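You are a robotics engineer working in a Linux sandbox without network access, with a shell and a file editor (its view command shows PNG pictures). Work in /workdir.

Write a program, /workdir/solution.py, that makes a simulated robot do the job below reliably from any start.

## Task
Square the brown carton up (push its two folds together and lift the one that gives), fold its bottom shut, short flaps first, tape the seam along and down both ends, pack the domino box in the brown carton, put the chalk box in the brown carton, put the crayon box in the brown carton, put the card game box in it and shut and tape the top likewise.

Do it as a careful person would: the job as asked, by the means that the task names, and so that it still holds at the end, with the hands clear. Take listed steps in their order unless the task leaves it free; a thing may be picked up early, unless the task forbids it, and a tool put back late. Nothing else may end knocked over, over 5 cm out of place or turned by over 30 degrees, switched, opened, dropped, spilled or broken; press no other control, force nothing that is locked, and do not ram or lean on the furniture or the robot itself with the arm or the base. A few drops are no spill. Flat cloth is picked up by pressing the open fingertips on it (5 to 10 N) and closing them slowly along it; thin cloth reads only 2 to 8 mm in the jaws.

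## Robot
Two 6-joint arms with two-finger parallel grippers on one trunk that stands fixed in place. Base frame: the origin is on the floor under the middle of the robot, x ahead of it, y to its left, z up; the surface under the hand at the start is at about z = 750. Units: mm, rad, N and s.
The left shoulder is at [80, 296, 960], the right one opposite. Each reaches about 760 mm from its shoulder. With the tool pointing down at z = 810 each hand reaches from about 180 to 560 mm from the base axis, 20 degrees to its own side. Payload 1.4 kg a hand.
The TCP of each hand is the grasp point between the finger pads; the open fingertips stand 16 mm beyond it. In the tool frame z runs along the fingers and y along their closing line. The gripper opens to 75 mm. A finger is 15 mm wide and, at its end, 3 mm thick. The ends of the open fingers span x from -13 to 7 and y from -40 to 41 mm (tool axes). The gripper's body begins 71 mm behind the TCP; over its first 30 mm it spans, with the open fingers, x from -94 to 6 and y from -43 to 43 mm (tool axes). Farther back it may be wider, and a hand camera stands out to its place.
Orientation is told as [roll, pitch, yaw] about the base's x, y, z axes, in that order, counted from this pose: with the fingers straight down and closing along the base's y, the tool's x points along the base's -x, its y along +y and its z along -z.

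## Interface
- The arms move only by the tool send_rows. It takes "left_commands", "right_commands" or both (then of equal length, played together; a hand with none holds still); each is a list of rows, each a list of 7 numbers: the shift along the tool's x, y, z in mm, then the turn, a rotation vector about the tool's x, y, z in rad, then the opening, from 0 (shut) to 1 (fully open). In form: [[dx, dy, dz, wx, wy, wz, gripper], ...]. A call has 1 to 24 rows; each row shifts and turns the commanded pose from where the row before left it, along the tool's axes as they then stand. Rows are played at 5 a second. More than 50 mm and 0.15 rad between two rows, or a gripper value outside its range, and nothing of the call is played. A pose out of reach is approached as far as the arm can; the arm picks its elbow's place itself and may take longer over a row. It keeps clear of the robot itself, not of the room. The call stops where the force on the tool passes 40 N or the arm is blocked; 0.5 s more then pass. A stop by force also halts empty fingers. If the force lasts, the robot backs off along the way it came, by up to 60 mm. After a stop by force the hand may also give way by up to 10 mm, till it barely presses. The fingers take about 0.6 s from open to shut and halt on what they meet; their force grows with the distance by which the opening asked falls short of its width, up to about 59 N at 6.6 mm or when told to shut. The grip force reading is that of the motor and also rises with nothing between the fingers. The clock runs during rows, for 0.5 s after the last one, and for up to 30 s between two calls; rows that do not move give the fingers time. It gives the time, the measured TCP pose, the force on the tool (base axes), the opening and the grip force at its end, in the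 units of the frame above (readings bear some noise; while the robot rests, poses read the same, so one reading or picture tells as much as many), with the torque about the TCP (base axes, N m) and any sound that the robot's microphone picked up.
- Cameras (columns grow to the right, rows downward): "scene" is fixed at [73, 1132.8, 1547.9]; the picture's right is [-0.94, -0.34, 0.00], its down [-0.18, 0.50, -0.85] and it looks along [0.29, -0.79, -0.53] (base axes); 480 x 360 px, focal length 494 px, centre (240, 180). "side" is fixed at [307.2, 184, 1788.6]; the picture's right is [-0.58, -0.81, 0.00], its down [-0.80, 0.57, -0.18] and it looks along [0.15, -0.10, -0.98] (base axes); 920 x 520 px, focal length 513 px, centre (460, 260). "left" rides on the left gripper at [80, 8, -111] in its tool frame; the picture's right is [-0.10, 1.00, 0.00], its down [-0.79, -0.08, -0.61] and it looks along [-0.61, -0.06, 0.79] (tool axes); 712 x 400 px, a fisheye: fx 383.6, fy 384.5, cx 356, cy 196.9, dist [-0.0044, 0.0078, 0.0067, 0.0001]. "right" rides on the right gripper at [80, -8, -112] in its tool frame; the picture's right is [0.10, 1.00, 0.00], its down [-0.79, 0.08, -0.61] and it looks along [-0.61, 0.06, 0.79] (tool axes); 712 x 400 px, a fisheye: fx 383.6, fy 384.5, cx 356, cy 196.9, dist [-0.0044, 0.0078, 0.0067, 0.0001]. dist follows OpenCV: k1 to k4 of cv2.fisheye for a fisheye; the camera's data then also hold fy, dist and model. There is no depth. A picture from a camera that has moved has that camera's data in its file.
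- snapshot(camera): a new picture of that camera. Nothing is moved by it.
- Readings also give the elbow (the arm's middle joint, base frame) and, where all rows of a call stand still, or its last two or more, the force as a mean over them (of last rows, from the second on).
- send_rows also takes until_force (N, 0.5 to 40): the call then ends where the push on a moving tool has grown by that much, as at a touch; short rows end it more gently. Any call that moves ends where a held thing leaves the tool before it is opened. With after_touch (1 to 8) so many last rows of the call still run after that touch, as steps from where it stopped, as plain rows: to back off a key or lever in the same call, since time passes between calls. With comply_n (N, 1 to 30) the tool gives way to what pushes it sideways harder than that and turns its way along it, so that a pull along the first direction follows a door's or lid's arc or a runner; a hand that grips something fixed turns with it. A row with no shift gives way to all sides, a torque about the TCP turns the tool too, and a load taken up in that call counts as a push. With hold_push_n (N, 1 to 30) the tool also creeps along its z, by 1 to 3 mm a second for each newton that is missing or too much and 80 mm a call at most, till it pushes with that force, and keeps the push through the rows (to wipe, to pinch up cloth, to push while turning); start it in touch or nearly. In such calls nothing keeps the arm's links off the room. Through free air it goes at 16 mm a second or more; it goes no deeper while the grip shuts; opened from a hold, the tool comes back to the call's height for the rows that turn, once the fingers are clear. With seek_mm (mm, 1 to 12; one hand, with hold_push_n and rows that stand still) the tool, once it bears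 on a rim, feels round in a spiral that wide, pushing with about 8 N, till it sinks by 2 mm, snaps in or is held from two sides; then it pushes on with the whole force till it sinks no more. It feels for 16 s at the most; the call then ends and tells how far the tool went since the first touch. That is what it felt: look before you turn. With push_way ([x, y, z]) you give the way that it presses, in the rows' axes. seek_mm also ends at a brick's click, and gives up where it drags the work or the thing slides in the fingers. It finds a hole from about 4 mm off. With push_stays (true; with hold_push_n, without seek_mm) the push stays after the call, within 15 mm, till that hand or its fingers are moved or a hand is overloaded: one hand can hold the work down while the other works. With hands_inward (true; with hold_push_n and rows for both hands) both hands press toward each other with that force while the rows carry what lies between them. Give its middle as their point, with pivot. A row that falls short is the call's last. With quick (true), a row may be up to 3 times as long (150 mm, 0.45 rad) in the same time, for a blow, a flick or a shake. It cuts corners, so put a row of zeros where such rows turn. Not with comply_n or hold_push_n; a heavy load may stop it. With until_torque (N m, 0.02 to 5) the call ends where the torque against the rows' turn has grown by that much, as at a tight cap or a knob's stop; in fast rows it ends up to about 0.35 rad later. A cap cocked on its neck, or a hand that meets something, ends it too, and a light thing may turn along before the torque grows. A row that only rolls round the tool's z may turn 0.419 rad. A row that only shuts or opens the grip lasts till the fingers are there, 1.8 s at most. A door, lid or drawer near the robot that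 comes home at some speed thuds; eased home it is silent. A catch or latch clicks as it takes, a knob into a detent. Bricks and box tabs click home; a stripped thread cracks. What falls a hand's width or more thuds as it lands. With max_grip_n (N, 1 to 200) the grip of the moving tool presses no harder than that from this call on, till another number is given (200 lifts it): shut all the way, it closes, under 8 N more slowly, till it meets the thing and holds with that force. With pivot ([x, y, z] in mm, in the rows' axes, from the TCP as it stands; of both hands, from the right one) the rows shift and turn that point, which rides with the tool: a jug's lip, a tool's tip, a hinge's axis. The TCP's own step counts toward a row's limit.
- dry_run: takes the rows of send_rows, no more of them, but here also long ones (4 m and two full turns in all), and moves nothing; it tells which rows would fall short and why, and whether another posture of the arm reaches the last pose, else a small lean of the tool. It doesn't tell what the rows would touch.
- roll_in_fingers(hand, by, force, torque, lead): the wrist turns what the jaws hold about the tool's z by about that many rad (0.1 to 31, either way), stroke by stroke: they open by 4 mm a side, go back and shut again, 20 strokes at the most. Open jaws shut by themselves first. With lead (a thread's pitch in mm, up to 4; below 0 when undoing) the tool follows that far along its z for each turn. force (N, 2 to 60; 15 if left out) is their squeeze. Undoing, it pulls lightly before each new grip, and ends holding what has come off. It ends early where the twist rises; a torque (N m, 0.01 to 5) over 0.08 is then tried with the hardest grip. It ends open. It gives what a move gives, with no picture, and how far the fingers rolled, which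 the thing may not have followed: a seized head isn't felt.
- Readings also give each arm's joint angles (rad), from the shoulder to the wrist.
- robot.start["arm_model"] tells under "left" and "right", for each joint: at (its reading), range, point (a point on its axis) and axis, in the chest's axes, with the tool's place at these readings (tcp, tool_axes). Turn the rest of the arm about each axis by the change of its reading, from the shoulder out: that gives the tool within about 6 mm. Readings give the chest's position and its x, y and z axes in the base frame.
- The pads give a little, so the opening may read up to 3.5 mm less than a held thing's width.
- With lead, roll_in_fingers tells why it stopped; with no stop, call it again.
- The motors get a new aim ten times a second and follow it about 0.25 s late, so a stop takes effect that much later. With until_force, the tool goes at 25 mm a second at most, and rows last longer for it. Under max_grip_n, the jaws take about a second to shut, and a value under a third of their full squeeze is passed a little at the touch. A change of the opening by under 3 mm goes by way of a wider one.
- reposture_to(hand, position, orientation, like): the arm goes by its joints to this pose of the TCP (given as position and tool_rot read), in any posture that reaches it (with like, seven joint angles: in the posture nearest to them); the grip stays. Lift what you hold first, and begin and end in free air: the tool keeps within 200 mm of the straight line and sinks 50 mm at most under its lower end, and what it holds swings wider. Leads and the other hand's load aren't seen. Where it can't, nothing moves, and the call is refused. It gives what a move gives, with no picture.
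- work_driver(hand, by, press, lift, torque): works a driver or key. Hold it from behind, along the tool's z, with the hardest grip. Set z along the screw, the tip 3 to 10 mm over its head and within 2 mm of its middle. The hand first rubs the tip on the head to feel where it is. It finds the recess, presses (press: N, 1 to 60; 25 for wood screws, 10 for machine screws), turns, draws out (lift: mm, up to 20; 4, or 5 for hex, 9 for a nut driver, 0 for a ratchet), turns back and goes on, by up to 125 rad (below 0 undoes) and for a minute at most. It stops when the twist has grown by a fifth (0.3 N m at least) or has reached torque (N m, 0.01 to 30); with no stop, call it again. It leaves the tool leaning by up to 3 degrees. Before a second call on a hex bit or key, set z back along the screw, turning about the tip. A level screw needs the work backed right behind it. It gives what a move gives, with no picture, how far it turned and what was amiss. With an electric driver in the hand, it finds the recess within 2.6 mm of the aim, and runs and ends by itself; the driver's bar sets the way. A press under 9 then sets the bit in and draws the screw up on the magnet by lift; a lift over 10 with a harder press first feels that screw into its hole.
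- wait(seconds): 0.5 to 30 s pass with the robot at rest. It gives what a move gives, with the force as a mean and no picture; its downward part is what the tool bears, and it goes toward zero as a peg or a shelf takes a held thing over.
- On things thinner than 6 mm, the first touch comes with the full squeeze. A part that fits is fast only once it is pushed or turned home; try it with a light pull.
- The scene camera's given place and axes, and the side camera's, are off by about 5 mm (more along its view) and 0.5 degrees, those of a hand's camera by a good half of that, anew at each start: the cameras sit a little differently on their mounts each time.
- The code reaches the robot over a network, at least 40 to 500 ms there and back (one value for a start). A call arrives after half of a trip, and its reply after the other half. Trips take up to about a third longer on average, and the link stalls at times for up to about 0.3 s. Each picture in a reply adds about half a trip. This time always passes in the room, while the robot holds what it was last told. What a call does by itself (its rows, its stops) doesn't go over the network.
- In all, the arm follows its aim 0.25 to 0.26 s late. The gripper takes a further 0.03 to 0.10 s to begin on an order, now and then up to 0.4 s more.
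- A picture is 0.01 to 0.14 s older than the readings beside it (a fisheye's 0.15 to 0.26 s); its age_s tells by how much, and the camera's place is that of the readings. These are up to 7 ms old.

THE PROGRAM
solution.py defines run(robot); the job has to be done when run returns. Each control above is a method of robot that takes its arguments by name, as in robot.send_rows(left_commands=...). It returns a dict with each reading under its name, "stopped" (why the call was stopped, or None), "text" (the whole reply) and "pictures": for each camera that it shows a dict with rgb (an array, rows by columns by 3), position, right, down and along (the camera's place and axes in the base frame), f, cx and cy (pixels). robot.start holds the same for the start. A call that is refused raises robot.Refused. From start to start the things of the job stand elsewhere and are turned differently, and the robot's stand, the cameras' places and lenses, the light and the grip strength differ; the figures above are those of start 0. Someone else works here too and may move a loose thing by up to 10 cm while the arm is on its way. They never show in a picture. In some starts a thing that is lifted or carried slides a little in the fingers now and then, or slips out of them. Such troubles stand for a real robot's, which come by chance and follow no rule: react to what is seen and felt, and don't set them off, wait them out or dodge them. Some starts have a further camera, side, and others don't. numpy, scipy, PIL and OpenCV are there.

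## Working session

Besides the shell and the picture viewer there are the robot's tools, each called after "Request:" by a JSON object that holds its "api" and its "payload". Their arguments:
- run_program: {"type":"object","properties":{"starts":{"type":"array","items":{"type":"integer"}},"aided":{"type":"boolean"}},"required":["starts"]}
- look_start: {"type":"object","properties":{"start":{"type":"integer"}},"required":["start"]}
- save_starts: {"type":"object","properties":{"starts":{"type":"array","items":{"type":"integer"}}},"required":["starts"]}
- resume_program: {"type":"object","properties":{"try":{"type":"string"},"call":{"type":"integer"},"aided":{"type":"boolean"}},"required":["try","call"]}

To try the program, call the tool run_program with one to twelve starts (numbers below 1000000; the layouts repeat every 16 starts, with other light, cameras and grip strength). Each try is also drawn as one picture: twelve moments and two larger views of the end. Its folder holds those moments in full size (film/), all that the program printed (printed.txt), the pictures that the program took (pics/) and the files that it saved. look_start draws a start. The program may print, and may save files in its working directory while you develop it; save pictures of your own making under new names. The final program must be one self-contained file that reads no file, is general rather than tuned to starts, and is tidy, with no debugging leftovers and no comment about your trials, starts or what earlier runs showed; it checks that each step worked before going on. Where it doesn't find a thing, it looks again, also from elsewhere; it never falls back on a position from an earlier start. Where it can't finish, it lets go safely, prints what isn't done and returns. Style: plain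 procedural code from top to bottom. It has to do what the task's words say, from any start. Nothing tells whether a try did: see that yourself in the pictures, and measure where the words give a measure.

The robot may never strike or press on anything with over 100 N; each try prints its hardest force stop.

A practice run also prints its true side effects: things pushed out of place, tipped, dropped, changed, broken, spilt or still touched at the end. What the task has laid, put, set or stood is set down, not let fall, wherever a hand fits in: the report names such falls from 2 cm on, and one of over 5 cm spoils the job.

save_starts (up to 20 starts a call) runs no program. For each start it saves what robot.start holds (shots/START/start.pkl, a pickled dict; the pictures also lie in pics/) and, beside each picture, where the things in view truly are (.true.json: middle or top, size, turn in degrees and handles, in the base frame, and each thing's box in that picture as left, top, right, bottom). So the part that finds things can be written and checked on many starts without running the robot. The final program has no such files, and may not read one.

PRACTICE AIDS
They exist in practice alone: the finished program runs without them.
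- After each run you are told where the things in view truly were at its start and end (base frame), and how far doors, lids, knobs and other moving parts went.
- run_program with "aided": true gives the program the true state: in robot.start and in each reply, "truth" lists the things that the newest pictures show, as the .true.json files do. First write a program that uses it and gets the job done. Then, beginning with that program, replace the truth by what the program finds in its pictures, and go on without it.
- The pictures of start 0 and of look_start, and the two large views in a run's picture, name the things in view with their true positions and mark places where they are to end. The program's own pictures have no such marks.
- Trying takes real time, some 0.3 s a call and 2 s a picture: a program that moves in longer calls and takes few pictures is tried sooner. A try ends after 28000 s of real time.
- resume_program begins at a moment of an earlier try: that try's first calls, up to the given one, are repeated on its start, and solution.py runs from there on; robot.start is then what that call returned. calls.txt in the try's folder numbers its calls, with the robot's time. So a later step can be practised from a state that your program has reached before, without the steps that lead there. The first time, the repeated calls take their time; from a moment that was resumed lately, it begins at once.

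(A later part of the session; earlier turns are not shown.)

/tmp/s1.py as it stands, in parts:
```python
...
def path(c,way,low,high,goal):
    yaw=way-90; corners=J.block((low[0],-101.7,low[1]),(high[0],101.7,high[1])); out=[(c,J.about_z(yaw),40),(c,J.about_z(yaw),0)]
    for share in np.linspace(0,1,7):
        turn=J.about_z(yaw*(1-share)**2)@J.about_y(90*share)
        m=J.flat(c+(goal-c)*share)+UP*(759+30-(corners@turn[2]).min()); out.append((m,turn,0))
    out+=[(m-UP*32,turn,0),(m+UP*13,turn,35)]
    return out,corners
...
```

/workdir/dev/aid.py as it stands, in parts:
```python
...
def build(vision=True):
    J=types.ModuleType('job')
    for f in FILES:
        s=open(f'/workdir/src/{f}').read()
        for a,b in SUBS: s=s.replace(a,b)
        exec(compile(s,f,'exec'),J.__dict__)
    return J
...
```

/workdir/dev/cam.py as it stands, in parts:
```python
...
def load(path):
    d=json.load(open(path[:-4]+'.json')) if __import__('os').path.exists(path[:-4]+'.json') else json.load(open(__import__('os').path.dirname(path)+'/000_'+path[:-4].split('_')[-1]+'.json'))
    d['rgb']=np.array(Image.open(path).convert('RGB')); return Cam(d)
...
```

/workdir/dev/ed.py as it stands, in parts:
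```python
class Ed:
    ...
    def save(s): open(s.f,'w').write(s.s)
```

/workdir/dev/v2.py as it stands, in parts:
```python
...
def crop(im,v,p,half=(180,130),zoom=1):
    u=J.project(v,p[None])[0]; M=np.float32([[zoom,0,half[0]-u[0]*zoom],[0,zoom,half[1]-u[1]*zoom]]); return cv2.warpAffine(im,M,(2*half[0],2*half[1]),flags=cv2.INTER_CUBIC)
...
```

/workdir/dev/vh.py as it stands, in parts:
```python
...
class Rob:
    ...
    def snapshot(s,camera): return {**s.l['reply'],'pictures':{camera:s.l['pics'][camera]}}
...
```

View /workdir/v/tape074b.png

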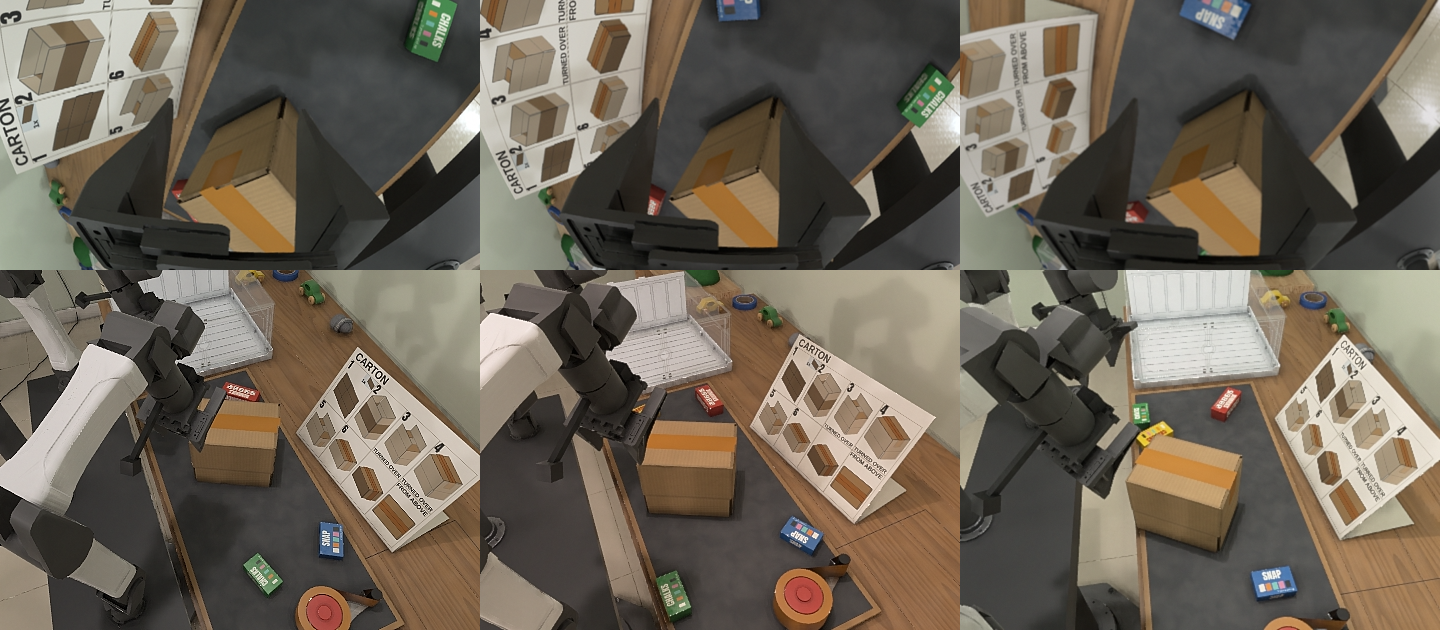

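```bash
cd /workdir; sed -n 88,160p src/b_vision.py; sed -n 220,280p src/b_vision.py; sed -n 315,432p src/b_vision.py; grep -n "GUN" src/a_motion.py
```

```text
    return view


def look(cameras=CAMERAS):
    """New views from those of the cameras that there are."""
    dwell(0.5)
    return [as_view(camera, arms['robot'].snapshot(camera=camera)['pictures'][camera])
            for camera in cameras if camera in arms['cameras']]


def lookouts(cameras=CAMERAS):
    """Take the hands to one raised place after another, and give the views from each."""
    for joints in LOOKOUTS:
        aims = {hand: (*arm_chain(hand, joints * SIDE[hand] ** vec(1, 0, 0, 0, 1, 1))[:2], 1., ZERO) for hand in HANDS}
        aims = {hand: aim for hand, aim in aims.items()
                if not len(arms['held'][hand]) and distance_to_block(hand_points(hand, *aim[:2]), *world['bulk']).min() > 30}
        if aims:
            swing(**aims)
            yield look(cameras)


def look_round(found, complaint):
    """Look from here, and then from elsewhere, until something is found in the views; gives these views."""
    for views in chain([look()], lookouts()):
        if found(views):
            return views
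    raise Trouble(complaint)


def likeness(view, colour):
    """For each pixel, from 0 to 1, how well it has a colour."""
    hue, tolerance, weakest = COLOURS[colour]
    strength = np.linalg.norm(view['chroma'], axis=2)
    miss = abs(wrapped(np.degrees(np.arctan2(view['chroma'][..., 1], view['chroma'][..., 0])) - hue))
    return np.clip((strength - weakest) / 0.04 + 0.5, 0, 1) * np.clip((tolerance - miss) / 8 + 0.5, 0, 1)


# ---------------------------------------------------------------- fitting shapes to pictures
# A shape is an array of faces, each a parallelogram given by its four corners.

def placed(faces, x, y, yaw):
    return vec(x, y, 0) + faces @ about_z(yaw).T


def walls(ring, low, high):
    """Upright faces between the (x, y) points of a line."""
    return np.array([[(*a, low), (*b, low), (*b, high), (*a, high)] for a, b in zip(ring, ring[1:])], float)


def cuboid(low, high):
    ring = [(low[0], low[1]), (high[0], low[1]), (high[0], high[1]), (low[0], high[1])]
    return np.vstack([walls(ring + ring[:1], low[2], high[2]), [[(*corner, z) for corner in ring] for z in (high[2], low[2])]])


def disc(centre, radius):
    rim = [centre + heading(angle) * radius for angle in range(0, 360, 20)]
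    return np.array([[rim[k - 1], rim[k], rim[k + 8], rim[k + 9]] for k in range(9)])


def spread_over(faces, spacing):
    """Points all over a shape."""
    points = []
    for a, b, _, d in faces:
        u, v = ((np.arange(count) + 0.5) / count for count in (int(np.linalg.norm(end - a) / spacing) + 1 for end in (b, d)))
        points.append((a + u[:, None, None] * (b - a) + v[:, None] * (d - a)).reshape(-1, 3))
    return np.vstack(points)


def lead_of(faces, origin, points):
    """How far before each point a shape cuts the line of sight to it; -inf where the line misses."""
    corner, a, b = faces[:, 0], faces[:, 1] - faces[:, 0], faces[:, 3] - faces[:, 0]
    normal = np.cross(a, b)
    rays = points - origin


def fit(views, parts, guess, spread, reaches, screen=NO_SHAPE, faults=None):
    """Adjust some numbers, and the cameras' places, until shapes lie on their edges in the pictures.

    parts(numbers) gives (shape, colour, spacing of marks) for each thing, and spread tells how far the guess may be off.
    Each column of faults is a further way in which the cameras may be off together.
    Gives the numbers, the share of the last thing's edges that were found, and the amount of each fault.
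    """
    count = len(guess)
    prior = np.concatenate([guess, np.zeros(6 * len(views))])
    state = np.concatenate([guess] + [view['error'] for view in views])
    freedom = np.diag(np.concatenate([spread] + [HAND_JITTER if view['name'] in HANDS else FIXED_JITTER for view in views]))
    if faults is not None:
        freedom = np.hstack([freedom, np.pad(faults, ((count, 0), (0, 0)))])
    marks = [edge_marks(faces, spacing) for faces, _, spacing in parts(guess)]

    def misses(things, camera, matches):
        return np.concatenate([((project(camera, marked(faces, found[0])[0]) - found[1]) * found[2]).sum(axis=1)
                               for (faces, _, _), found in zip(things, matches)])

    for reach in reaches:
        things, nudged = parts(state[:count]), [parts(state[:count] + nudge) for nudge in np.eye(count) * 0.01]
        solid = np.vstack([faces for faces, _, _ in things] + [screen])
        miss, clearness, last, by_numbers, by_camera = [], [], [], [], []
        for view in views:
            matches = [match_edges(view, faces, spots, colour, reach, solid) for (faces, colour, _), spots in zip(things, marks)]
            miss.append(misses(things, view, matches))
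            clearness += [found[3] for found in matches]
            last += [np.full(len(found[3]), found is matches[-1]) for found in matches]
            by_numbers.append(np.reshape([misses(other, view, matches) - miss[-1] for other in nudged], (count, len(miss[-1]))).T)
            by_camera.append(np.transpose([misses(things, corrected(view, view['error'] + nudge), matches) - miss[-1]
                                           for nudge in np.eye(6) * 0.01]))
        slopes = np.hstack([np.vstack(by_numbers), block_diag(*by_camera)]) / 0.01
        miss, clearness, last = np.concatenate(miss), np.concatenate(clearness), np.concatenate(last)
        at_prior, pulls = miss - slopes @ (state - prior), slopes @ freedom
        for width in np.linspace(0.6, 0.2, 6) * max(reach, 6):
            weighted = pulls.T * clearness / (1 + (miss / width) ** 2) ** 2 / 16
            amounts = -np.linalg.solve(weighted @ pulls + np.eye(len(weighted)), weighted @ at_prior)
            miss = at_prior + pulls @ amounts
        state = prior + freedom @ amounts
        views[:] = [corrected(view, error) for view, error in zip(views, state[count:].reshape(-1, 6))]
    return state[:count], (last & (clearness > 0.3) & (abs(miss) < 2.5)).sum() / (last.sum() + 10), amounts[len(state):]


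def search(views, maps, points, weights, xs, ys, yaws):
    """The score, place and yaw, out of a grid, at which points fall best on the views' maps."""
    places = np.array([(x, y, 0) for x in xs for y in ys])
    best = (-np.inf,)
    for yaw in yaws:
        cloud = places[:, None] + points @ about_z(yaw).T
        scores = sum(sample(image * view['clear'], project(view, cloud)) @ weights for view, image in zip(views, maps))
        best = max(best, (scores.max() / abs(weights).sum(), *places[scores.argmax(), :2], yaw))
    return best


def around(middle, reach, step):
    return middle + np.arange(-reach, reach + 1, step)


# ---------------------------------------------------------------- the board


def on_whole_board(step, beyond=20):
    centre = world['board'][0]
    return around(centre[0], BOARD_SIZE[0] / 2 + beyond, step), around(centre[1], BOARD_SIZE[1] / 2 + beyond, step)


def near(centre, reach, step):
    return around(centre[0], reach, step), around(centre[1], reach, step)


# ---------------------------------------------------------------- boxes and tape gun

def box_faces(length, width, height):
    return cuboid((-length / 2, -width / 2, BOARD_TOP), (length / 2, width / 2, BOARD_TOP + height))


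def gun_faces():
    """The red parts, and the tape, in the gun's axes."""
    hub = GUN_HUB + vec(6, 1, 0)
    roll = [(hub + heading(angle) * 54)[:2] for angle in range(0, 361, 20)]
    return (np.vstack([disc(hub + UP * 26, 37), cuboid((-292, 22, -19), (-167, 42, 19))]),
            np.vstack([walls(roll, -24, 24), disc(hub + UP * 24, 54), disc(hub - UP * 24, 54)]))


def lying(points, hub, yaw):
    """Points of the gun as it lies, on the board or beside it."""
    floor = np.interp(on_board(hub[None]), [-45, 0], [TABLE_TOP, BOARD_TOP])
    return flat(hub) + UP * (floor + 27) + (points - GUN_HUB) @ about_z(yaw).T


def hide(view, faces):
    """A mask without what a shape covers."""
    mask = np.ones_like(view['clear'])
    for face in faces:
        rim = np.vstack([np.linspace(face[k - 1], face[k], 6) for k in range(4)])
        cv2.fillPoly(mask, [project(view, rim).astype(np.int32)], 0)
    return cv2.erode(mask, np.ones((9, 9), np.uint8))


def filled(mask):
    """Each patch of a mask filled out to its convex outline, as a box is without its print."""
    patches = np.zeros_like(mask)
    for contour in cv2.findContours((mask > 0.5).astype(np.uint8), cv2.RETR_EXTERNAL, cv2.CHAIN_APPROX_SIMPLE)[0]:
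        if cv2.contourArea(contour) > 12:
            cv2.fillConvexPoly(patches, cv2.convexHull(contour), 1)
    return patches


def locate_box(views, name, places):
    """Find a box among some places, lying flat or, as it may after a fall, on its side."""
    length, width, height = BOXES[name]
    gun = lying(np.vstack(gun_faces()), *world['gun'])
    maps = [filled(likeness(view, name) * (hide(view, gun) if name == 'domino box' else 1)) for view in views]
    points = spread_over(box_faces(length, width, height)[:5], 24)
    weights = np.ones(len(points))
    _, x, y, _ = search(views, maps, points, weights, *places, (0, 60, 120))
    score, *guess = search(views, maps, points, weights, *near((x, y), 36, 6), range(0, 180, 10))
    if score < 0.3:
        return False
    plain = [{**view, 'slopes': [slope * (1 - cv2.erode(patch, np.ones((9, 9), np.uint8)))[..., None] for slope in view['slopes']]}
             for view, patch in zip(views, maps)]
    trials = []
    for size, doubt in (((length, width, height), 0.), ((length, height, width), 0.12)):
        place, support, _ = fit(list(plain), lambda place: [mat_part(), (placed(box_faces(*size), *place), name, 6)], guess,
                                (20, 20, 20), (16, 10, 6, 4), np.vstack([world['shape'], gun]))
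        trials.append((support - doubt, size, *place))
    support, size, x, y, yaw = max(trials)
    world['debug'] = score, [trial[0] for trial in trials]
    if support > 0.45:
        world['boxes'][name], world['sizes'][name] = (vec(x, y, 0), yaw), size
    return support > 0.45


def find_box(name):
    look_round(lambda views: locate_box(views, name, on_whole_board(14)), f'the {name} is not to be seen')


def see_box(name, hand):
    return locate_box(look((hand, 'scene', 'side')), name, near(world['boxes'][name][0], 110, 12))


def locate_gun(views, places):
    red, tape = gun_faces()
    maps = [likeness(view, 'red') - likeness(view, 'tape') for view in views]
    clouds = [spread_over(red[:9], 20), spread_over(red[[-2]], 10), spread_over(tape[:18:2], 30)]
    points = np.vstack(clouds) - GUN_HUB + UP * (BOARD_TOP + 24)
    weights = np.concatenate([np.full(len(cloud), sign / len(cloud)) for cloud, sign in zip(clouds, (1, 1, -1))])
    _, x, y, _ = search(views, maps, points, weights, *places, range(0, 360, 60))
    score, x, y, yaw = search(views, maps, points, weights, *near((x, y), 24, 6), range(-180, 180, 5))
    if score < 0.3:
        return False
    screen = np.vstack([world['shape'], lying(tape[:18] - UP * 8, vec(x, y, 0), yaw)])
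    (x, y, yaw), support, _ = fit(list(views), lambda place: [mat_part(), (lying(red, flat(place), place[2]), 'red', 6)],
                                  (x, y, yaw), (20, 20, 15), (14, 9, 6, 4), screen)
    world['debug'] = score, support
    if support > 0.35:
        world['gun'] = vec(x, y, 0), yaw
    return support > 0.35


def find_gun():
    look_round(lambda views: locate_gun(views, on_whole_board(14)) or locate_gun(views, on_whole_board(14, 150)),
               'the tape gun is not to be seen')


def see_gun():
    return locate_gun(look(('right', 'scene', 'side')), near(world['gun'][0], 110, 12))


def handle_stays():
    """Whether the gun's handle is still seen under the hand."""
    share = colour_share(look(('right', 'scene', 'side')), 'red', lying(spread_over(gun_faces()[0][[-2]], 8), *world['gun']))
    world['debug'] = share
    return share > 0.5


# ---------------------------------------------------------------- carton
53:GUN_HUB = np.array([-110., 57.5, 0.])
54:GUN_HANDLE = np.array([-195., 32., -3.])
55:GUN_OUTLINE = np.array([(x, y, z) for x, y in ((12, 0), (-12, 35), (-60, 80), (-110, 112), (-110, 0), (-290, 32))
59:GUN_GRIPS = (CARRYING_GRIP, TAPING_GRIP, (-1, 0), (1, 0), (1, -10), (-1, -10), (-1, 24), (1, -20), (1, -30))
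60:GUN_TILTS = sorted(range(-35, 36, 5), key=abs)
```

```bash
cd /workdir; cat > solution.py <<'E'
import sys; sys.path.insert(0,'/workdir/dev')
def run(robot):
    for cam in ('scene','side','right'):
        r=robot.snapshot(camera=cam)
        for t in r.get('truth') or []:
            if 'gun' in t['name']: print(cam,t)
E
```

```text
(no output)
```

Request:
{"api": "resume_program", "payload": {"try": "074_start164", "call": 264, "aided": true}}

```text
start 164: the program ran to its end; ended at 428 s after 3 calls; force stops 0; side effects: none; picture: runs/075_start164/film.png
truly, at the start (base frame, mm): brown carton middle [390.0, 180.0, 761.0], turned -90.0 degrees; domino box middle [539.0, 381.0, 777.0], turned -23.0 degrees; brown carton inside top [345.0, 180.0, 832.0], turned -90.0 degrees; chalk box middle [247.0, -127.0, 774.0], turned -58.0 degrees; crayon box middle [348.0, 376.0, 773.0], turned -96.0 degrees; card game box middle [550.0, 43.0, 771.0], turned -99.0 degrees; brown carton back bottom flap middle [304.0, 40.0, 770.0], turned to 0.0 degrees (shut 90.0, open 0.0); brown carton back wall middle [390.0, 40.0, 770.0], turned to 178.0 degrees (shut 90.0, open 0.0); brown carton left bottom flap middle [308.0, 210.0, 767.0], turned to 0.0 degrees (shut 90.0, open 0.0); brown carton left wall middle [390.0, 210.0, 767.0], turned to 2.0 degrees (shut 90.0, open 0.0); brown carton front bottom flap middle [304.0, 180.0, 761.0], turned to 0.0 degrees (shut 90.0, open 0.0); black work board middle [390.0, 110.0, 754.0], turned -90.0 degrees; brown carton left top flap middle [472.0, 210.0, 767.0], turned to 0.0 degrees (shut 90.0, open 0.0); base tier left door middle [336.0, 587.0, 871.0], turned to 0.0 degrees (shut 0.0, open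 150.0); base tier front snap bead middle [445.0, 589.0, 967.0], slid to 0.0 (shut 0.0, open 4.0); brown carton back top flap middle [476.0, 40.0, 770.0], turned to 0.0 degrees (shut 90.0, open 0.0)
truly, at the end (base frame, mm): brown carton middle [371.0, -47.0, 880.0], turned -28.0 degrees; domino box middle [539.0, 381.0, 777.0], turned -23.0 degrees; brown carton inside top [405.0, 16.0, 925.0], turned -28.0 degrees; chalk box middle [235.0, -184.0, 774.0], turned -60.0 degrees; crayon box middle [348.0, 376.0, 773.0], turned -96.0 degrees; card game box middle [560.0, 193.0, 771.0], turned -90.0 degrees; brown carton left bottom flap middle [347.0, 46.0, 927.0], turned to 90.0 degrees (shut 90.0, open 0.0); brown carton left wall middle [315.0, 63.0, 880.0], turned to 89.1 degrees (shut 90.0, open 0.0); brown carton front bottom flap middle [388.0, -16.0, 931.0], turned to 90.2 degrees (shut 90.0, open 0.0); brown carton back bottom flap middle [423.0, 47.0, 931.0], turned to 90.3 degrees (shut 90.0, open 0.0); brown carton back wall middle [440.0, 79.0, 880.0], turned to 90.9 degrees (shut 90.0, open 0.0); brown carton right bottom flap middle [464.0, -15.0, 927.0], turned to 90.0 degrees (shut 90.0, open 0.0); brown carton left top flap middle [315.0, 63.0, 798.0], turned to 0.0 degrees (shut 90.0, open 0.0); brown carton front top flap middle [372.0, -46.0, 794.0], turned to 1.6 degrees (shut 90.0, open 0.0); brown carton right wall middle [496.0, -31.0, 880.0], turned to 89.1 degrees (shut 90.0, open 0.0); brown carton back top flap middle [440.0, 80.0, 794.0], turned to -1.1 degrees (shut 90.0, open 0.0)
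truly, parts that move: brown carton back bottom flap turns from 90 (shut) to 0 (open) degrees: 0 at the start, -0.1 to 90.3 on the way, 90.3 at the end; brown carton back wall turns from 90 (shut) to 0 (open) degrees: 178 at the start, 45 to 178 on the way, 90.9 at the end; brown carton left bottom flap turns from 90 (shut) to 0 (open) degrees: 0 at the start, 0 to 142.4 on the way, 90 at the end; brown carton left wall turns from 90 (shut) to 0 (open) degrees: 2 at the start, 2 to 135 on the way, 89.1 at the end; brown carton front bottom flap turns from 90 (shut) to 0 (open) degrees: 0 at the start, 0 to 90.3 on the way, 90.2 at the end; brown carton left top flap turns from 90 (shut) to 0 (open) degrees: 0 at the start, 0 to 0 on the way, 0 at the end; base tier left door turns from 0 (shut) to 150 (open) degrees: 0 at the start, 0 to 0 on the way, 0 at the end; base tier front snap bead slides from 0 (shut) to 4 (open) mm: 0 at the start, 0 to 0 on the way, 0 at the end
scene {'name': 'red tape gun', 'centre': [559.0, -237.0, 806.0], 'size': [307.0, 125.0, 58.0], 'yaw': 166.0, 'tilt': 90, 'foot_top_z': [687.0, 925.0], 'handles': [[649.0, -259.0, 784.0]]}
```

```bash
cd /workdir; ls runs/*/trace.txt | wc -l; grep -l "tape_seam\|run_tape" runs/*/trace.txt | wc -l; for f in $(grep -l "run_tape" runs/*/trace.txt); do grep -H -A2 "stopped" $f | grep -i -A2 "leaves\|left the\|slipp\|no longer\|held thing" | grep -v "^--" | grep -i "gun\|tape\|red " | cut -c1-330 | head -3; done | head -50
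```

```text
116
56
runs/054_start32/trace.txt:257 t367 lay_gun:712<take_gun:747 r[-39 44 13 F -1 0 -0 w0] | C 402 15 880 top 0.00 -0.00 -1.00 az 152 th 89 b 88 ? 53 53 t ? 0 1 ? stopped in row 7 (right hand): the held thing left the tool; the commanded pose is now the measured one
runs/054_start32/trace.txt-258 t368 back_off:9<tape_seam:865 l[2 -2 -1 F -0 -0 0 w75] | C 402 15 880 top 0.00 -0.00 -1.00 az 152 th 89 b 88 ? 53 53 t ? 0 1 ? 
runs/054_start32/trace.txt-259 t369 back_off:9<tape_seam:865 r[-0 1 -1 F -0 -1 -1 w19] | C 402 15 880 top 0.00 -0.00 -1.00 az 152 th 89 b 88 ? 53 53 t ? 0 1 ? red  492 -277 788 y7 t0 
runs/054_start34/trace.txt:464 t702 lift_away:124<put_in_carton:895 r[4 2 2 F 3 0 1 w26] | C 362 17 811 top -0.00 -0.00 1.00 az 75 th 88 b ? ? 90 ? t -1 0 -1 73 card 578 -156 771 y-84 t0 stopped in row 3 (right hand): the held thing left the tool; the commanded pose is now the measured one
runs/054_start36/trace.txt:398 t596 lift_away:124<put_in_carton:895 l[1 -1 -1 F -1 0 -1 w22] | C 403 18 811 top 0.00 -0.00 1.00 az 87 th 89 b 90 ? ? ? t -1 -1 ? 1 cray 334 261 773 y-102 t0 stopped in row 2 (left hand): the held thing left the tool; the commanded pose is now the measured one
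runs/054_start41/trace.txt:180 t300 lay_gun:712<take_gun:747 r[6 21 6 F 1 0 0 w0] | C 399 16 880 top 0.00 -0.00 -1.00 az 152 th 89 b 88 88 53 53 t 0 ? ? 0 stopped in row 7 (right hand): the held thing left the tool; the commanded pose is now the measured one
runs/054_start41/trace.txt-181 t301 back_off:9<tape_seam:865 l[1 -1 -1 F -0 0 -0 w75] | C 399 16 880 top 0.00 -0.00 -1.00 az 152 th 89 b 88 88 53 53 t 0 ? ? 0 
runs/054_start41/trace.txt-182 t303 back_off:9<tape_seam:865 r[-0 0 -0 F 0 -0 0 w19] | C 399 16 880 top 0.00 -0.00 -1.00 az 152 th 89 b 88 88 53 53 t 0 ? ? 0 red  397 -353 788 y5 t0 
runs/058_start104/trace.txt:36 t56 approach:123<set_box_down:233 l[-34 -2 156 F 2 -0 1 w14] | C 390 10 765 top 1.00 -0.00 -0.00 az 90 th 2 b ? -0 ? 0 t 0 -0 ? ? domi 486 359 777 y-48 t0 heard: thud stopped in row 8 (left hand): the held thing left the tool; the commanded pose is now the measured one
runs/064_start114/trace.txt:355 t534 take_gun:764<apply_tape:865 r[10 4 -75 F -0 0 -0 w0] | C 397 14 880 top -0.00 0.00 -1.00 az 153 th 89 b 90 90 90 90 t 0 ? ? -1 stopped in row 1 (right hand): the held thing left the tool; the commanded pose is now the measured one
runs/064_start114/trace.txt-357 t536 back_off:9<run:999 r[0 0 0 F -0 -0 -0 w19] | C 397 14 880 top -0.00 0.00 -1.00 az 153 th 89 b 90 90 90 90 t 0 ? ? -1 red  502 -404 788 y48 t0 
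runs/067_start129/trace.txt:509 t926 put_gun_down:779<apply_tape:876 r[30 24 29 F 1 -0 -1 w0] | C 409 -4 811 top 0.00 0.00 1.00 az 150 th 89 b ? ? ? ? t 90 90 90 90 heard: thud stopped in row 24 (right hand): the held thing left the tool; the commanded pose is now the measured one
runs/067_start129/trace.txt-510 t927 back_off:9<tape_seam:895 l[4 3 -0 F 0 -0 -0 w75] | C 409 -4 811 top 0.00 0.00 1.00 az 150 th 89 b ? ? ? ? t 90 90 90 90 
runs/067_start129/trace.txt-511 t928 back_off:9<tape_seam:895 r[0 0 1 F -1 1 -0 w19] | C 409 -4 811 top 0.00 0.00 1.00 az 150 th 89 b ? ? ? ? t 90 90 90 90 red  551 -334 788 y120 t0 
runs/067_start131/trace.txt:351 t535 grip_box:215<pick_box:230 l[-1 2 -5 F 2 1 -1 w15] | C 404 16 811 top 0.00 -0.00 1.00 az 89 th 89 b 90 ? ? ? t 0 0 ? 1 domi 576 321 777 y-88 t0 stopped in row 3 (left hand): the held thing left the tool; the commanded pose is now the measured one
runs/067_start131/trace.txt:404 t592 put_in_carton:928<pack_box:959 l[89 101 20 F -3 1 -2 w15] | C 404 16 811 top -0.00 -0.00 1.00 az 89 th 89 b 90 ? 90 90 t 0 0 1 1 domi 542 209 777 y-107 t0 heard: thud stopped in row 10 (left hand): the held thing left the tool; the commanded pose is now the measured one
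runs/067_start131/trace.txt:523 t722 put_in_carton:928<pack_box:959 l[24 155 27 F 0 1 1 w19] | C 404 16 811 top -0.00 -0.00 1.00 az 89 th 89 b 90 ? 90 90 t 0 -1 1 1 cray 387 297 773 y7 t0 heard: thud stopped in row 8 (left hand): the held thing left the tool; the commanded pose is now the measured one
runs/067_start140/trace.txt:623 t911 lay_gun:740<carry_gun_home:787 r[27 -6 11 F -1 -0 -1 w0] | C 401 -7 811 top 0.00 0.00 1.00 az 151 th 89 b ? ? ? ? t 90 90 90 90 stopped in row 1 (right hand): the held thing left the tool; the commanded pose is now the measured one
runs/067_start140/trace.txt-624 t912 back_off:9<put_gun_back:795 l[-2 -4 -1 F 1 0 0 w75] | C 401 -7 811 top 0.00 0.00 1.00 az 151 th 89 b ? ? ? ? t 90 90 90 90 
runs/067_start140/trace.txt-625 t913 back_off:9<put_gun_back:795 r[0 -0 0 F -0 1 1 w19] | C 401 -7 811 top 0.00 0.00 1.00 az 151 th 89 b ? ? ? ? t 90 90 90 90 red  400 -451 788 y4 t0 
runs/069_start146/trace.txt:69 t90 approach:121<set_box_down:239 l[1 -2 2 F -1 -1 -1 w20] | C 490 9 766 top 1.00 -0.00 -0.00 az 90 th 2 b 0 ? 0 0 t 0 ? 0 ? cray 467 357 773 y176 t0 heard: thud stopped in row 11 (left hand): the held thing left the tool; the commanded pose is now the measured one
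runs/069_start155/trace.txt:501 t752 apply_tape:875<tape_seam:897 r[-43 -271 -125 F -1 -0 -1 w0] | C 407 19 811 top 0.00 0.00 1.00 az 150 th 89 b ? ? ? ? t 88 88 53 53 stopped in row 9 (right hand): the held thing left the tool; the commanded pose is now the measured one
runs/069_start155/trace.txt-502 t753 back_off:9<tape_seam:897 l[1 -2 2 F 0 0 0 w74] | C 407 19 811 top 0.00 0.00 1.00 az 150 th 89 b ? ? ? ? t 88 88 53 53 
runs/069_start155/trace.txt-503 t754 back_off:9<tape_seam:897 r[0 0 -0 F 0 -0 -0 w19] | C 407 19 811 top 0.00 0.00 1.00 az 150 th 89 b ? ? ? ? t 88 88 53 53 red  515 -576 779 y48 t0 
runs/069_start157/trace.txt:94 t144 approach:121<set_box_down:239 r[-25 -6 156 F -0 -1 0 w18] | C 390 -40 765 top 1.00 0.00 0.01 az 90 th 2 b 0 -0 0 ? t ? -0 ? 0 card 526 -277 771 y165 t0 stopped in row 7 (right hand): the held thing left the tool; the commanded pose is now the measured one
runs/069_start157/trace.txt:467 t799 lift_away:126<put_in_carton:931 r[3 1 -75 F 0 1 0 w22] | C 403 12 812 top -0.00 0.00 1.00 az 87 th 88 b ? 90 90 90 t 0 -1 1 1 stopped in row 2 (right hand): the held thing left the tool; the commanded pose is now the measured one
runs/069_start158/trace.txt:412 t627 put_in_carton:934<pack_box:965 l[22 50 7 F 2 -2 1 w18] | C 404 15 811 top -0.00 -0.00 1.00 az 89 th 89 b 90 ? 90 90 t 1 -1 1 1 cray 364 185 773 y-148 t0 heard: thud stopped in row 9 (left hand): the held thing left the tool; the commanded pose is now the measured one
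runs/069_start158/trace.txt:498 t722 put_in_carton:934<pack_box:965 r[68 -151 9 F 0 1 1 w24] | C 404 15 812 top 0.00 -0.00 1.00 az 89 th 89 b ? 90 ? ? t 2 -1 1 1 card 517 -193 771 y42 t180 heard: thud stopped in row 9 (right hand): the held thing left the tool; the commanded pose is now the measured one
```

```bash
cd /workdir; grep -n "^def " src/a_motion.py | sed 's/def //' | tr '\n' ';' | cut -c1-3500; echo; sed -n 20,100p src/a_motion.py; sed -n 37,176p src/c_steps.py
```

```text
93:vec(*parts):;97:unit(v):;101:flat(v):;105:bearing(v):;109:heading(angle):;113:wrapped(angle, period=360.):;117:about_x(angle):;122:about_y(angle):;127:about_z(angle):;132:about(axis, angle):;136:turn_between(a, b):;140:blend(a, b, share):;144:axes(z, x):;150:block(low, high):;154:box_corners(name, centre, yaw):;159:leaning(way, lean):;164:fingertip(point, tool, opening=0., force=ZERO, edge=-3.):;169:shifted(aim, shift):;173:backed(aim, distance):;179:arm_chain(hand, joints):;194:arm_joints(hand, position, tool):;210:margin(hand, aim):;217:within_reach(hand, aim, axis=None):;231:hover(hand, aim, height):;235:arm_errors(hand):;241:sprung_pose(hand, aim):;257:hardest_push(hand, way):;267:read_pose(hand):;273:pose(hand):;279:tip_position(hand):;284:jaw_width(hand):;288:accept_pose(hand, opening):;293:regain_pose(hand):;306:move(step=30., rest=0, turn=0.12, grip_force=None, **ways):;332:move_both(stations, **pace):;336:rows_to_commands(hand, rows):;351:play(rows, grip_force):;376:distance_to_block(points, centre, yaw, size, top):;383:left_fence():;391:hand_points(hand, position, tool):;395:curve(controls, shares):;400:free_way(hand, goal, other_way):;428:swing(**goals):;449:settle(hand, aim, slack=2.):;463:set_jaws(hand, opening, force=None):;468:dwell(seconds):;472:watch_aim(hand, spot):;478:withdraw(*hands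):;482:make_way(hand, goal):;

CAMERAS = HANDS + ('scene', 'side')
SIDE = {'left': 1, 'right': -1}

ARM_BASE = {'left': np.array([60., 300., 960.]), 'right': np.array([60., -300., 960.])}
JOINT_LOW = np.array([-2.58, -1.536, 0.35, -1.536, -1.536, -2.059])
JOINT_HIGH = np.array([2.58, 2.059, 3.054, 1.536, 1.536, 2.059])
JOINT_STIFFNESS = np.array([80., 80., 80., 10., 10., 10.])
MOST_JOINT_LAG = 0.44
STRAIGHT_ELBOW = atan2(60, 245)
GAUGED_JOINTS = np.array([0., 0.8, 1.1, 1.24, 0., 0.])
WRIST_TO_TCP = np.array([44., 0., 166.3])
HAND_OUTLINE = np.array([(x, y, z) for x in (-94, -44, 6) for y in (-43, 43) for z in (-71, -101)]
                        + [(x, y, z) for x, z in ((98, -105), (98, -135), (-94, -55), (-50, -30)) for y in (-14, 14)]
                        + [(40, 0, -117), (-80, 0, -170), (-10, 0, -170), (-44, 0, -235), (0, 40, 16), (0, -40, 16)], float)
BEAM = (np.array([40., 0., 0.]), 0., (240., 840.), 885.)
NOTHING = (ZERO, 0., (1., 1.), 0.)

TABLE_TOP, BOARD_TOP = 750., 759.
BOARD_SIZE = (400., 880.)
LENGTH, WIDTH, HEIGHT, FLAP = 203.4, 143.4, 94., 70.
# The carton's postures; those in which it stands are told by the height of its middle.
LYING, ON_SIDE, BOTTOM_UP_Z, UPRIGHT_Z = 'lying', 'on its side', BOARD_TOP + 121, BOARD_TOP + 52.3
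# Angles of the four upper flaps: shut, and as they spring back from there.
SHUT, SPRUNG = (90., 90., 90., 90.), (53., 88., 53., 88.)
TAPING_HEADING = 153.
CREASE_TIME = 8.
CLAMP_FORCE = 6.
BOX_GRIP = 30.
BOXES = {'domino box': (115., 46., 36.), 'chalk box': (85., 45., 30.),
         'crayon box': (95., 50., 28.), 'card game box': (82., 54., 24.)}
# For each box: its place along the carton, and the hand's pitch as it grips.
PACKING = {'domino box': (58., 8), 'chalk box': (-58., 20), 'crayon box': (0., 20), 'card game box': (0., 0)}

GUN_HUB = np.array([-110., 57.5, 0.])
GUN_HANDLE = np.array([-195., 32., -3.])
GUN_OUTLINE = np.array([(x, y, z) for x, y in ((12, 0), (-12, 35), (-60, 80), (-110, 112), (-110, 0), (-290, 32))
                        for z in (-25, 25)], float)
# Grips on the gun's handle: whether the hand's camera is toward the roller (1) or not (-1), and the fingers' lean toward it.
TAPING_GRIP, CARRYING_GRIP = (1, 15), (-1, 12)
GUN_GRIPS = (CARRYING_GRIP, TAPING_GRIP, (-1, 0), (1, 0), (1, -10), (-1, -10), (-1, 24), (1, -20), (1, -30))
GUN_TILTS = sorted(range(-35, 36, 5), key=abs)

# Brightness, warmth (red against blue) and greenness of a colour.
CHANNELS = np.array([[1, 1, 1], [1, 0, -1], [-0.577, 1.154, -0.577]])
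# Hue, its tolerance, and the least strength of a colour.
COLOURS = {'cardboard': (2, 20, 0.085), 'tape': (1, 10, 0.235), 'red': (-26, 13, 0.2), 'domino box': (-26, 14, 0.16),
           'chalk box': (95, 30, 0.08), 'crayon box': (20, 11, 0.24), 'card game box': (185, 25, 0.1)}
# Things whose outline is found by their hue; of the others, edges of any kind are taken.
EDGE_HUES = {'mat': 180, **{colour: COLOURS[colour][0] for colour in ('red', *BOXES)}}
# How far a camera may be off: in its mount (place, turn) and its arm's joints, and from one picture to the next.
FIXED_FAULTS = np.array([3., 3., 5., 0.35, 0.35, 0.35, 0, 0, 0, 0, 0, 0])
HAND_FAULTS = np.array([2., 2., 3., 0.25, 0.25, 0.25, 0.35, 0.25, 0.5, 2.2, 1.6, 2.])
FIXED_JITTER, HAND_JITTER = np.repeat([1., 0.08], 3), np.repeat([2., 0.4], 3)
# Joint angles of the left arm from which its camera overlooks the board; the right arm takes the mirror image.
LOOKOUTS = np.array([(-0.3, 0., 1.6, 1.45, 0., 0.), (-0.15, -0.15, 1.95, 1.5, 0., 0.), (-0.2, 0.2, 1.6, 1.45, 0.35, -0.9),
                     (-0.35, 0.1, 1.6, 1.5, -0.3, 0.8), (-0.35, 0.5, 1.5, 1.3, 0., 0.), (0.1, 0., 1.5, 1.5, 0., 0.)])
NO_SHAPE = np.zeros((0, 4, 3))
LINK = 45 * np.vstack([np.eye(3), -np.eye(3), np.array(list(product((-0.6, 0.6), repeat=3)))])

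arms = {}
world = {}


class Trouble(Exception):
    """A step could not be carried through."""


class Stopped(Trouble):
    """A move could not be made to its end."""


# ---------------------------------------------------------------- geometry

def vec(*parts):
    return np.array(parts, float)


def unit(v):
    return v / np.linalg.norm(v)


def outline(centre, yaw, size, spacing=15.):
    xs = np.linspace(-size[0] / 2, size[0] / 2, int(size[0] / spacing) + 2)
    ys = np.linspace(-size[1] / 2, size[1] / 2, int(size[1] / spacing) + 2)
    return flat(centre) + np.array([(x, y, 0) for x in xs for y in ys]) @ about_z(yaw).T


def gap(points, area):
    """How far the nearest of the points lies outside a rectangle (centre, yaw, size)."""
    centre, yaw, size = area
    beyond = np.abs((points - centre) @ about_z(yaw))[..., :2] - np.array(size[:2]) / 2
    return (np.linalg.norm(np.maximum(beyond, 0), axis=-1) + np.minimum(beyond.max(axis=-1), 0)).min(axis=-1)


def on_board(points):
    centre, yaw = world['board']
    return (np.array(BOARD_SIZE) / 2 - np.abs((points - centre) @ about_z(yaw))[..., :2]).min(axis=(-1, -2))


def box_areas(but=None):
    return [(*world['boxes'][name], world['sizes'][name]) for name in world['boxes'] if name != but]


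def gun_areas(hub, yaw):
    turn = about_z(yaw)
    return [(hub, yaw, (112, 112)), (hub + turn @ vec(80, -42, 0), yaw - 25, (95, 55)),
            (hub + turn @ vec(-115, -25, 0), yaw, (135, 30))]


def work_areas():
    """Where the carton is tipped and turned, and the gap before it that is too narrow for a hand."""
    spot = world['spot']
    return [(spot, 90, (236, 268)), (spot, 122, (240, 180)), (spot, TAPING_HEADING, (240, 180)),
            (spot + vec(0, -235, 0), 0, (150, 70)), (vec(175, spot[1], 0), 0, (70, 260))]


def box_tool(yaw, pitch=0., tilt=0.):
    """Tool axes over a box, with the camera toward yaw and lowered by pitch."""
    return about_z(yaw) @ about_x(tilt) @ about_y(pitch) @ np.diag([1., -1., -1.])


def box_grip(name, centre, yaw, pitch, tilt, along):
    _, width, height = world['sizes'][name]
    return (flat(centre) + heading(yaw) * along + UP * (BOARD_TOP + max(height, 28) - 1),
            box_tool(yaw, pitch, tilt), min(1., (width + 26) / 75), ZERO)


def hand_room(aim, bulk, but):
    """Free room round a hand that is down on the board."""
    tips = aim[0] + block((-26, -aim[2] * 37.5 - 6, 0), (7, aim[2] * 37.5 + 6, 0)) @ aim[1].T
    hand = aim[0] + HAND_OUTLINE @ aim[1].T
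    from_robot = min((distance_to_block(hand, *BEAM) - np.where(HAND_OUTLINE[:, 0] < -40, 34, 14)).min(),
                     distance_to_block(tips, *BEAM).min() - 17,
                     *(np.linalg.norm((hand - base)[:, :2], axis=1).min() - 105 for base in ARM_BASE.values()))
    return min([gap(tips, area) for area in box_areas(but) + gun_areas(*world['gun'])]
               + [distance_to_block(hand, *obstacle).min() - 12 for obstacle in (bulk, left_fence())]
               + [from_robot - min(arms['caution'], 10)])


def choose_grip(name, centre, yaw, packing, bulk, hands=HANDS, spare=0.):
    """The cost, hand and attitude (yaw, pitch, tilt) of the best grip on a box, or None."""
    along, wanted = grip_style(name, packing)
    choices = []
    for hand in hands:
        for way in (yaw, yaw + 180):
            for pitch, tilt in sorted(((pitch, tilt) for pitch in (-8, 0, 8, 14, 20) for tilt in (0, 6, -6, 12, -12)),
                                      key=lambda angles: abs(angles[0] - wanted) + 2 * abs(angles[1])):
                aim = box_grip(name, centre, way, pitch, tilt, along)
                if margin(hand, aim) > 0.12 and hand_room(aim, bulk, name) > spare:
                    cost = abs(pitch - wanted) + 2 * abs(tilt) + np.linalg.norm(flat(centre - ARM_BASE[hand])) / 10
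                    choices.append((cost - 10 * min(margin(hand, aim), 0.4), hand, (way, pitch, tilt)))
                    break
    return min(choices, default=None)


def grip_style(name, packing):
    """How far from its middle a box is held, and the hand's pitch.

    To be packed it is held by one end, so that the other hangs lower and is set down first.
    """
    return (BOXES[name][0] / 2 - 15, PACKING[name][1]) if packing else (0., 0)


def approach(hand, aim, height):
    make_way(hand, aim)
    swing(**{hand: hover(hand, aim, height + 30)})
    move(rest=1, **{hand: [hover(hand, aim, height)]})


def lift_away(hand):
    move(step=40, **{hand: [hover(hand, arms['aim'][hand], 80)]})


def box_stays(name, hand, slack):
    expected = world['boxes'][name][0]
    return see_box(name, hand) and np.linalg.norm(world['boxes'][name][0] - expected) < slack


def pushing_aims(name, way, travel, clearance):
    """A hand that can come down behind a box and push it, and its aims from and to; or None."""
    centre, yaw = world['boxes'][name]
    rear = (outline(ZERO, yaw, world['sizes'][name]) @ way).min()
    turns = (0, 180, 90, -90, 30, -30, 150, -150, 60, -60, 120, -120)
    for lean, turn, hand in product(((12, 0), (-8, 0), (-20, 0), (0, 18), (0, -18)), turns, HANDS):
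        tool = box_tool(bearing(way) + turn, *lean)
        behind = centre + way * (rear - (block((-13, -13, 0), (7, 13, 0)) @ tool.T @ way).max()) + UP * (BOARD_TOP + 10)
        aims = [within_reach(hand, fingertip(behind + way * spot, tool, 0.25, edge=0)) for spot in (-clearance, travel)]
        if aims[0][1][2, 2] < -0.6 and all(margin(hand, aim) > 0.1 and hand_room(aim, world['bulk'], name) > 0 for aim in aims):
            return hand, *aims
    return None


def push_box(name, packing):
    """Push a box that cannot be gripped where it lies to a place where it can; gives the hand, or None if there is no way."""
    centre, yaw = world['boxes'][name]
    points = outline(centre, yaw, world['sizes'][name])
    others = box_areas(name) + gun_areas(*world['gun']) + [world['footprint']]
    choices = []
    for skew, travel in product(range(0, 360, 15), (30, 45, 60, 80, 110, 150)):
        shift = heading(yaw + skew) * travel
        room = min([gap(points + shift * share, area) for area in others for share in (0.5, 1)] + [on_board(points + shift) + 10])
        grip_there = partial(choose_grip, name, centre + shift * 0.85, yaw, packing, world['bulk'])
        if room > 0 and grip_there():
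            cost = travel + 2 * abs(wrapped(skew, 90)) - 5 * min(room, 15) + (0 if grip_there(spare=4.) else 80)
            choices += [(cost - 6 * clearance, skew, travel, clearance) for clearance in (15, 5, -10)]
    for _, skew, travel, clearance in sorted(choices):
        way = heading(yaw + skew)
        plan = pushing_aims(name, way, travel, clearance)
        if plan:
            hand, start, end = plan
            approach(hand, (*start[:2], 1., ZERO), 80)
            if box_stays(name, hand, 12):
                above = hover(hand, shifted(start, world['boxes'][name][0] - centre), 45)
                move(**{hand: [above]})
                move(step=12, **{hand: [shifted(start, world['boxes'][name][0] - centre + flat(settle(hand, above)))]})
                move(step=12, rest=1, **{hand: [end]})
                world['boxes'][name] = centre + way * travel, yaw
            return hand
    return None
```

```bash
cd /workdir; cat dev/v2.py | head -60; python3 - <<'E'
import sys,json,glob,os
sys.path.insert(0,'/workdir/dev')
import aid,numpy as np
from PIL import Image,ImageDraw
J=aid.build()
d='runs/074_start164/pics/'
P=[p for p in sorted(glob.glob(d+'*.png'),key=lambda p:int(os.path.basename(p).split('_')[0])) if int(os.path.basename(p).split('_')[0])>=298]
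print(open(P[1][:-3]+'json').read()[:600])
import cv2
W=Image.new('RGB',(6*300,3*300)); k=0
for p in P:
    c=json.load(open(p[:-3]+'json'))
    v=np.array([559,-237,806.])-c['position']; q=np.array([v@c['right'],v@c['down'],v@c['along']])
    if q[2]<10: continue
    if 'dist' in c:
        th=np.arctan2(np.hypot(*q[:2]),q[2]); uv=q[:2]/np.hypot(*q[:2])*th*c['f']
    else: uv=q[:2]/q[2]*c['f']
    uv+=[c['cx'],c['cy']]; im=Image.open(p)
    if not(0<uv[0]<im.size[0] and 0<uv[1]<im.size[1]): continue
    if ('scene' in p or 'side' in p) and k>8: continue
    r=max(40,170*c['f']/np.linalg.norm(q)); t=im.crop((uv[0]-r,uv[1]-r,uv[0]+r,uv[1]+r)).resize((300,300),Image.BICUBIC)
    ImageDraw.Draw(t).text((3,3),os.path.basename(p),fill=(255,255,0))
    if k<18: W.paste(t,(k%6*300,k//6*300))
    k+=1
print(k);W.save('v/g164.png')
E
```

```text
"""vision harness for runs from 053 on"""
import sys,pickle,glob,copy,time,os
sys.path.insert(0,'/workdir/dev')
import numpy as np,cv2,aid,lay,steps,lib
from kin import *
J=aid.build(); W=J.world; UP=J.UP; ZERO=J.ZERO; fmt=aid.fmt
RUNS=sorted(r for r in (f.split('/')[-2] for f in glob.glob('/workdir/runs/*/looks.pkl')) if r>'054')
_c={}
def looks(run):
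    if run not in _c:
        _c[run]=pickle.load(open(f'/workdir/runs/{run}/looks.pkl','rb'))
        files=sorted((f for f in glob.glob(f'/workdir/runs/{run}/pics/*.png') if not f.split('/')[-1].startswith('000_')),key=lambda f:int(f.split('/')[-1].split('_')[0]))
        files=files[max(0,len(files)-sum(len(l['pics']) for l in _c[run])):] if not files[0].endswith(list(_c[run][0]['pics'])[0]+'.png') else files
        for i,l in enumerate(_c[run]):
            l['run']=run; l['i']=i
            for c,p in l['pics'].items():
                p['file']=files.pop(0) if files else None
                assert p['file'] is None or p['file'].endswith(c+'.png'),(run,i,c,p['file'])
    return _c[run]
def pic(l,c):
    p=l['pics'][c]; return {**p,'rgb':cv2.imread(p['file'])[...,::-1].copy()}
def enter(l):
    J.arms.update(reply=l['reply'],held=l['held'],load={'left':None,'right':None},cameras=list(l['pics'])); W.clear(); W.update(copy.deepcopy(l['world']))
def views(l,cams=None):
    enter(l); return [J.as_view(c,pic(l,c)) for c in l['pics'] if not cams or c in cams]
def each(tag,runs=None):
    for run in runs or RUNS:
        for l in looks(run):
            if l['tag'].startswith(tag) or ('<'+tag) in l['tag']: yield l
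def nm(l): return f"{l['run'][:3]}_{l['run'].split('start')[1]}:{l['i']}"
def get(s):
    a,i=s.split(':'); a=a.split('_'); return looks(f'{a[0]}_start{a[1]}')[int(i)]
def tile(ims,path='/workdir/v/a.png',Wd=1500):
    w=max(i.shape[1] for i in ims); h=max(i.shape[0] for i in ims); n=max(1,min(len(ims),Wd//w)); O=np.zeros((h*((len(ims)+n-1)//n),w*n,3),np.uint8)
    for k,i in enumerate(ims): O[k//n*h:k//n*h+i.shape[0],k%n*w:k%n*w+i.shape[1]]=i
    cv2.imwrite(path,O)
def bgr(l,v): return pic(l,v['name'])['rgb'][...,::-1].copy()
def wire(im,v,faces,col=(255,0,255)):
    for f in faces:
        for a,b in zip(f,np.roll(f,1,0)):
            uv=J.project(v,np.linspace(a,b,12))
            if np.abs(uv).max()<3000: cv2.polylines(im,[np.round(uv*16).astype(np.int32)],False,col,1,cv2.LINE_AA,4)
    return im
def crop(im,v,p,half=(180,130),zoom=1):
    u=J.project(v,p[None])[0]; M=np.float32([[zoom,0,half[0]-u[0]*zoom],[0,zoom,half[1]-u[1]*zoom]]); return cv2.warpAffine(im,M,(2*half[0],2*half[1]),flags=cv2.INTER_CUBIC)
def tbox(l,n): t=l['alltruth'][n]; return J.flat(t['centre']),t['yaw']
def tcarton(l): return aid.true_carton(J,l['truth'],l['alltruth'])
def err(got,true,per=180): return V(*(got[0]-true[0])[:2],J.wrapped(got[1]-true[1],per))
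{"position": [161.1, -219.6, 1178.9], "right": [-0.7639, 0.6453, 0.0158], "down": [0.3172, 0.354, 0.8798], "along": [0.5621, 0.677, -0.4751], "f": 383.6, "cx": 356.0, "cy": 196.9, "fy": 384.5, "dist": [-0.0044, 0.0078, 0.0067, 0.0001], "model": "fisheye", "age_s": 0.23}
18
```

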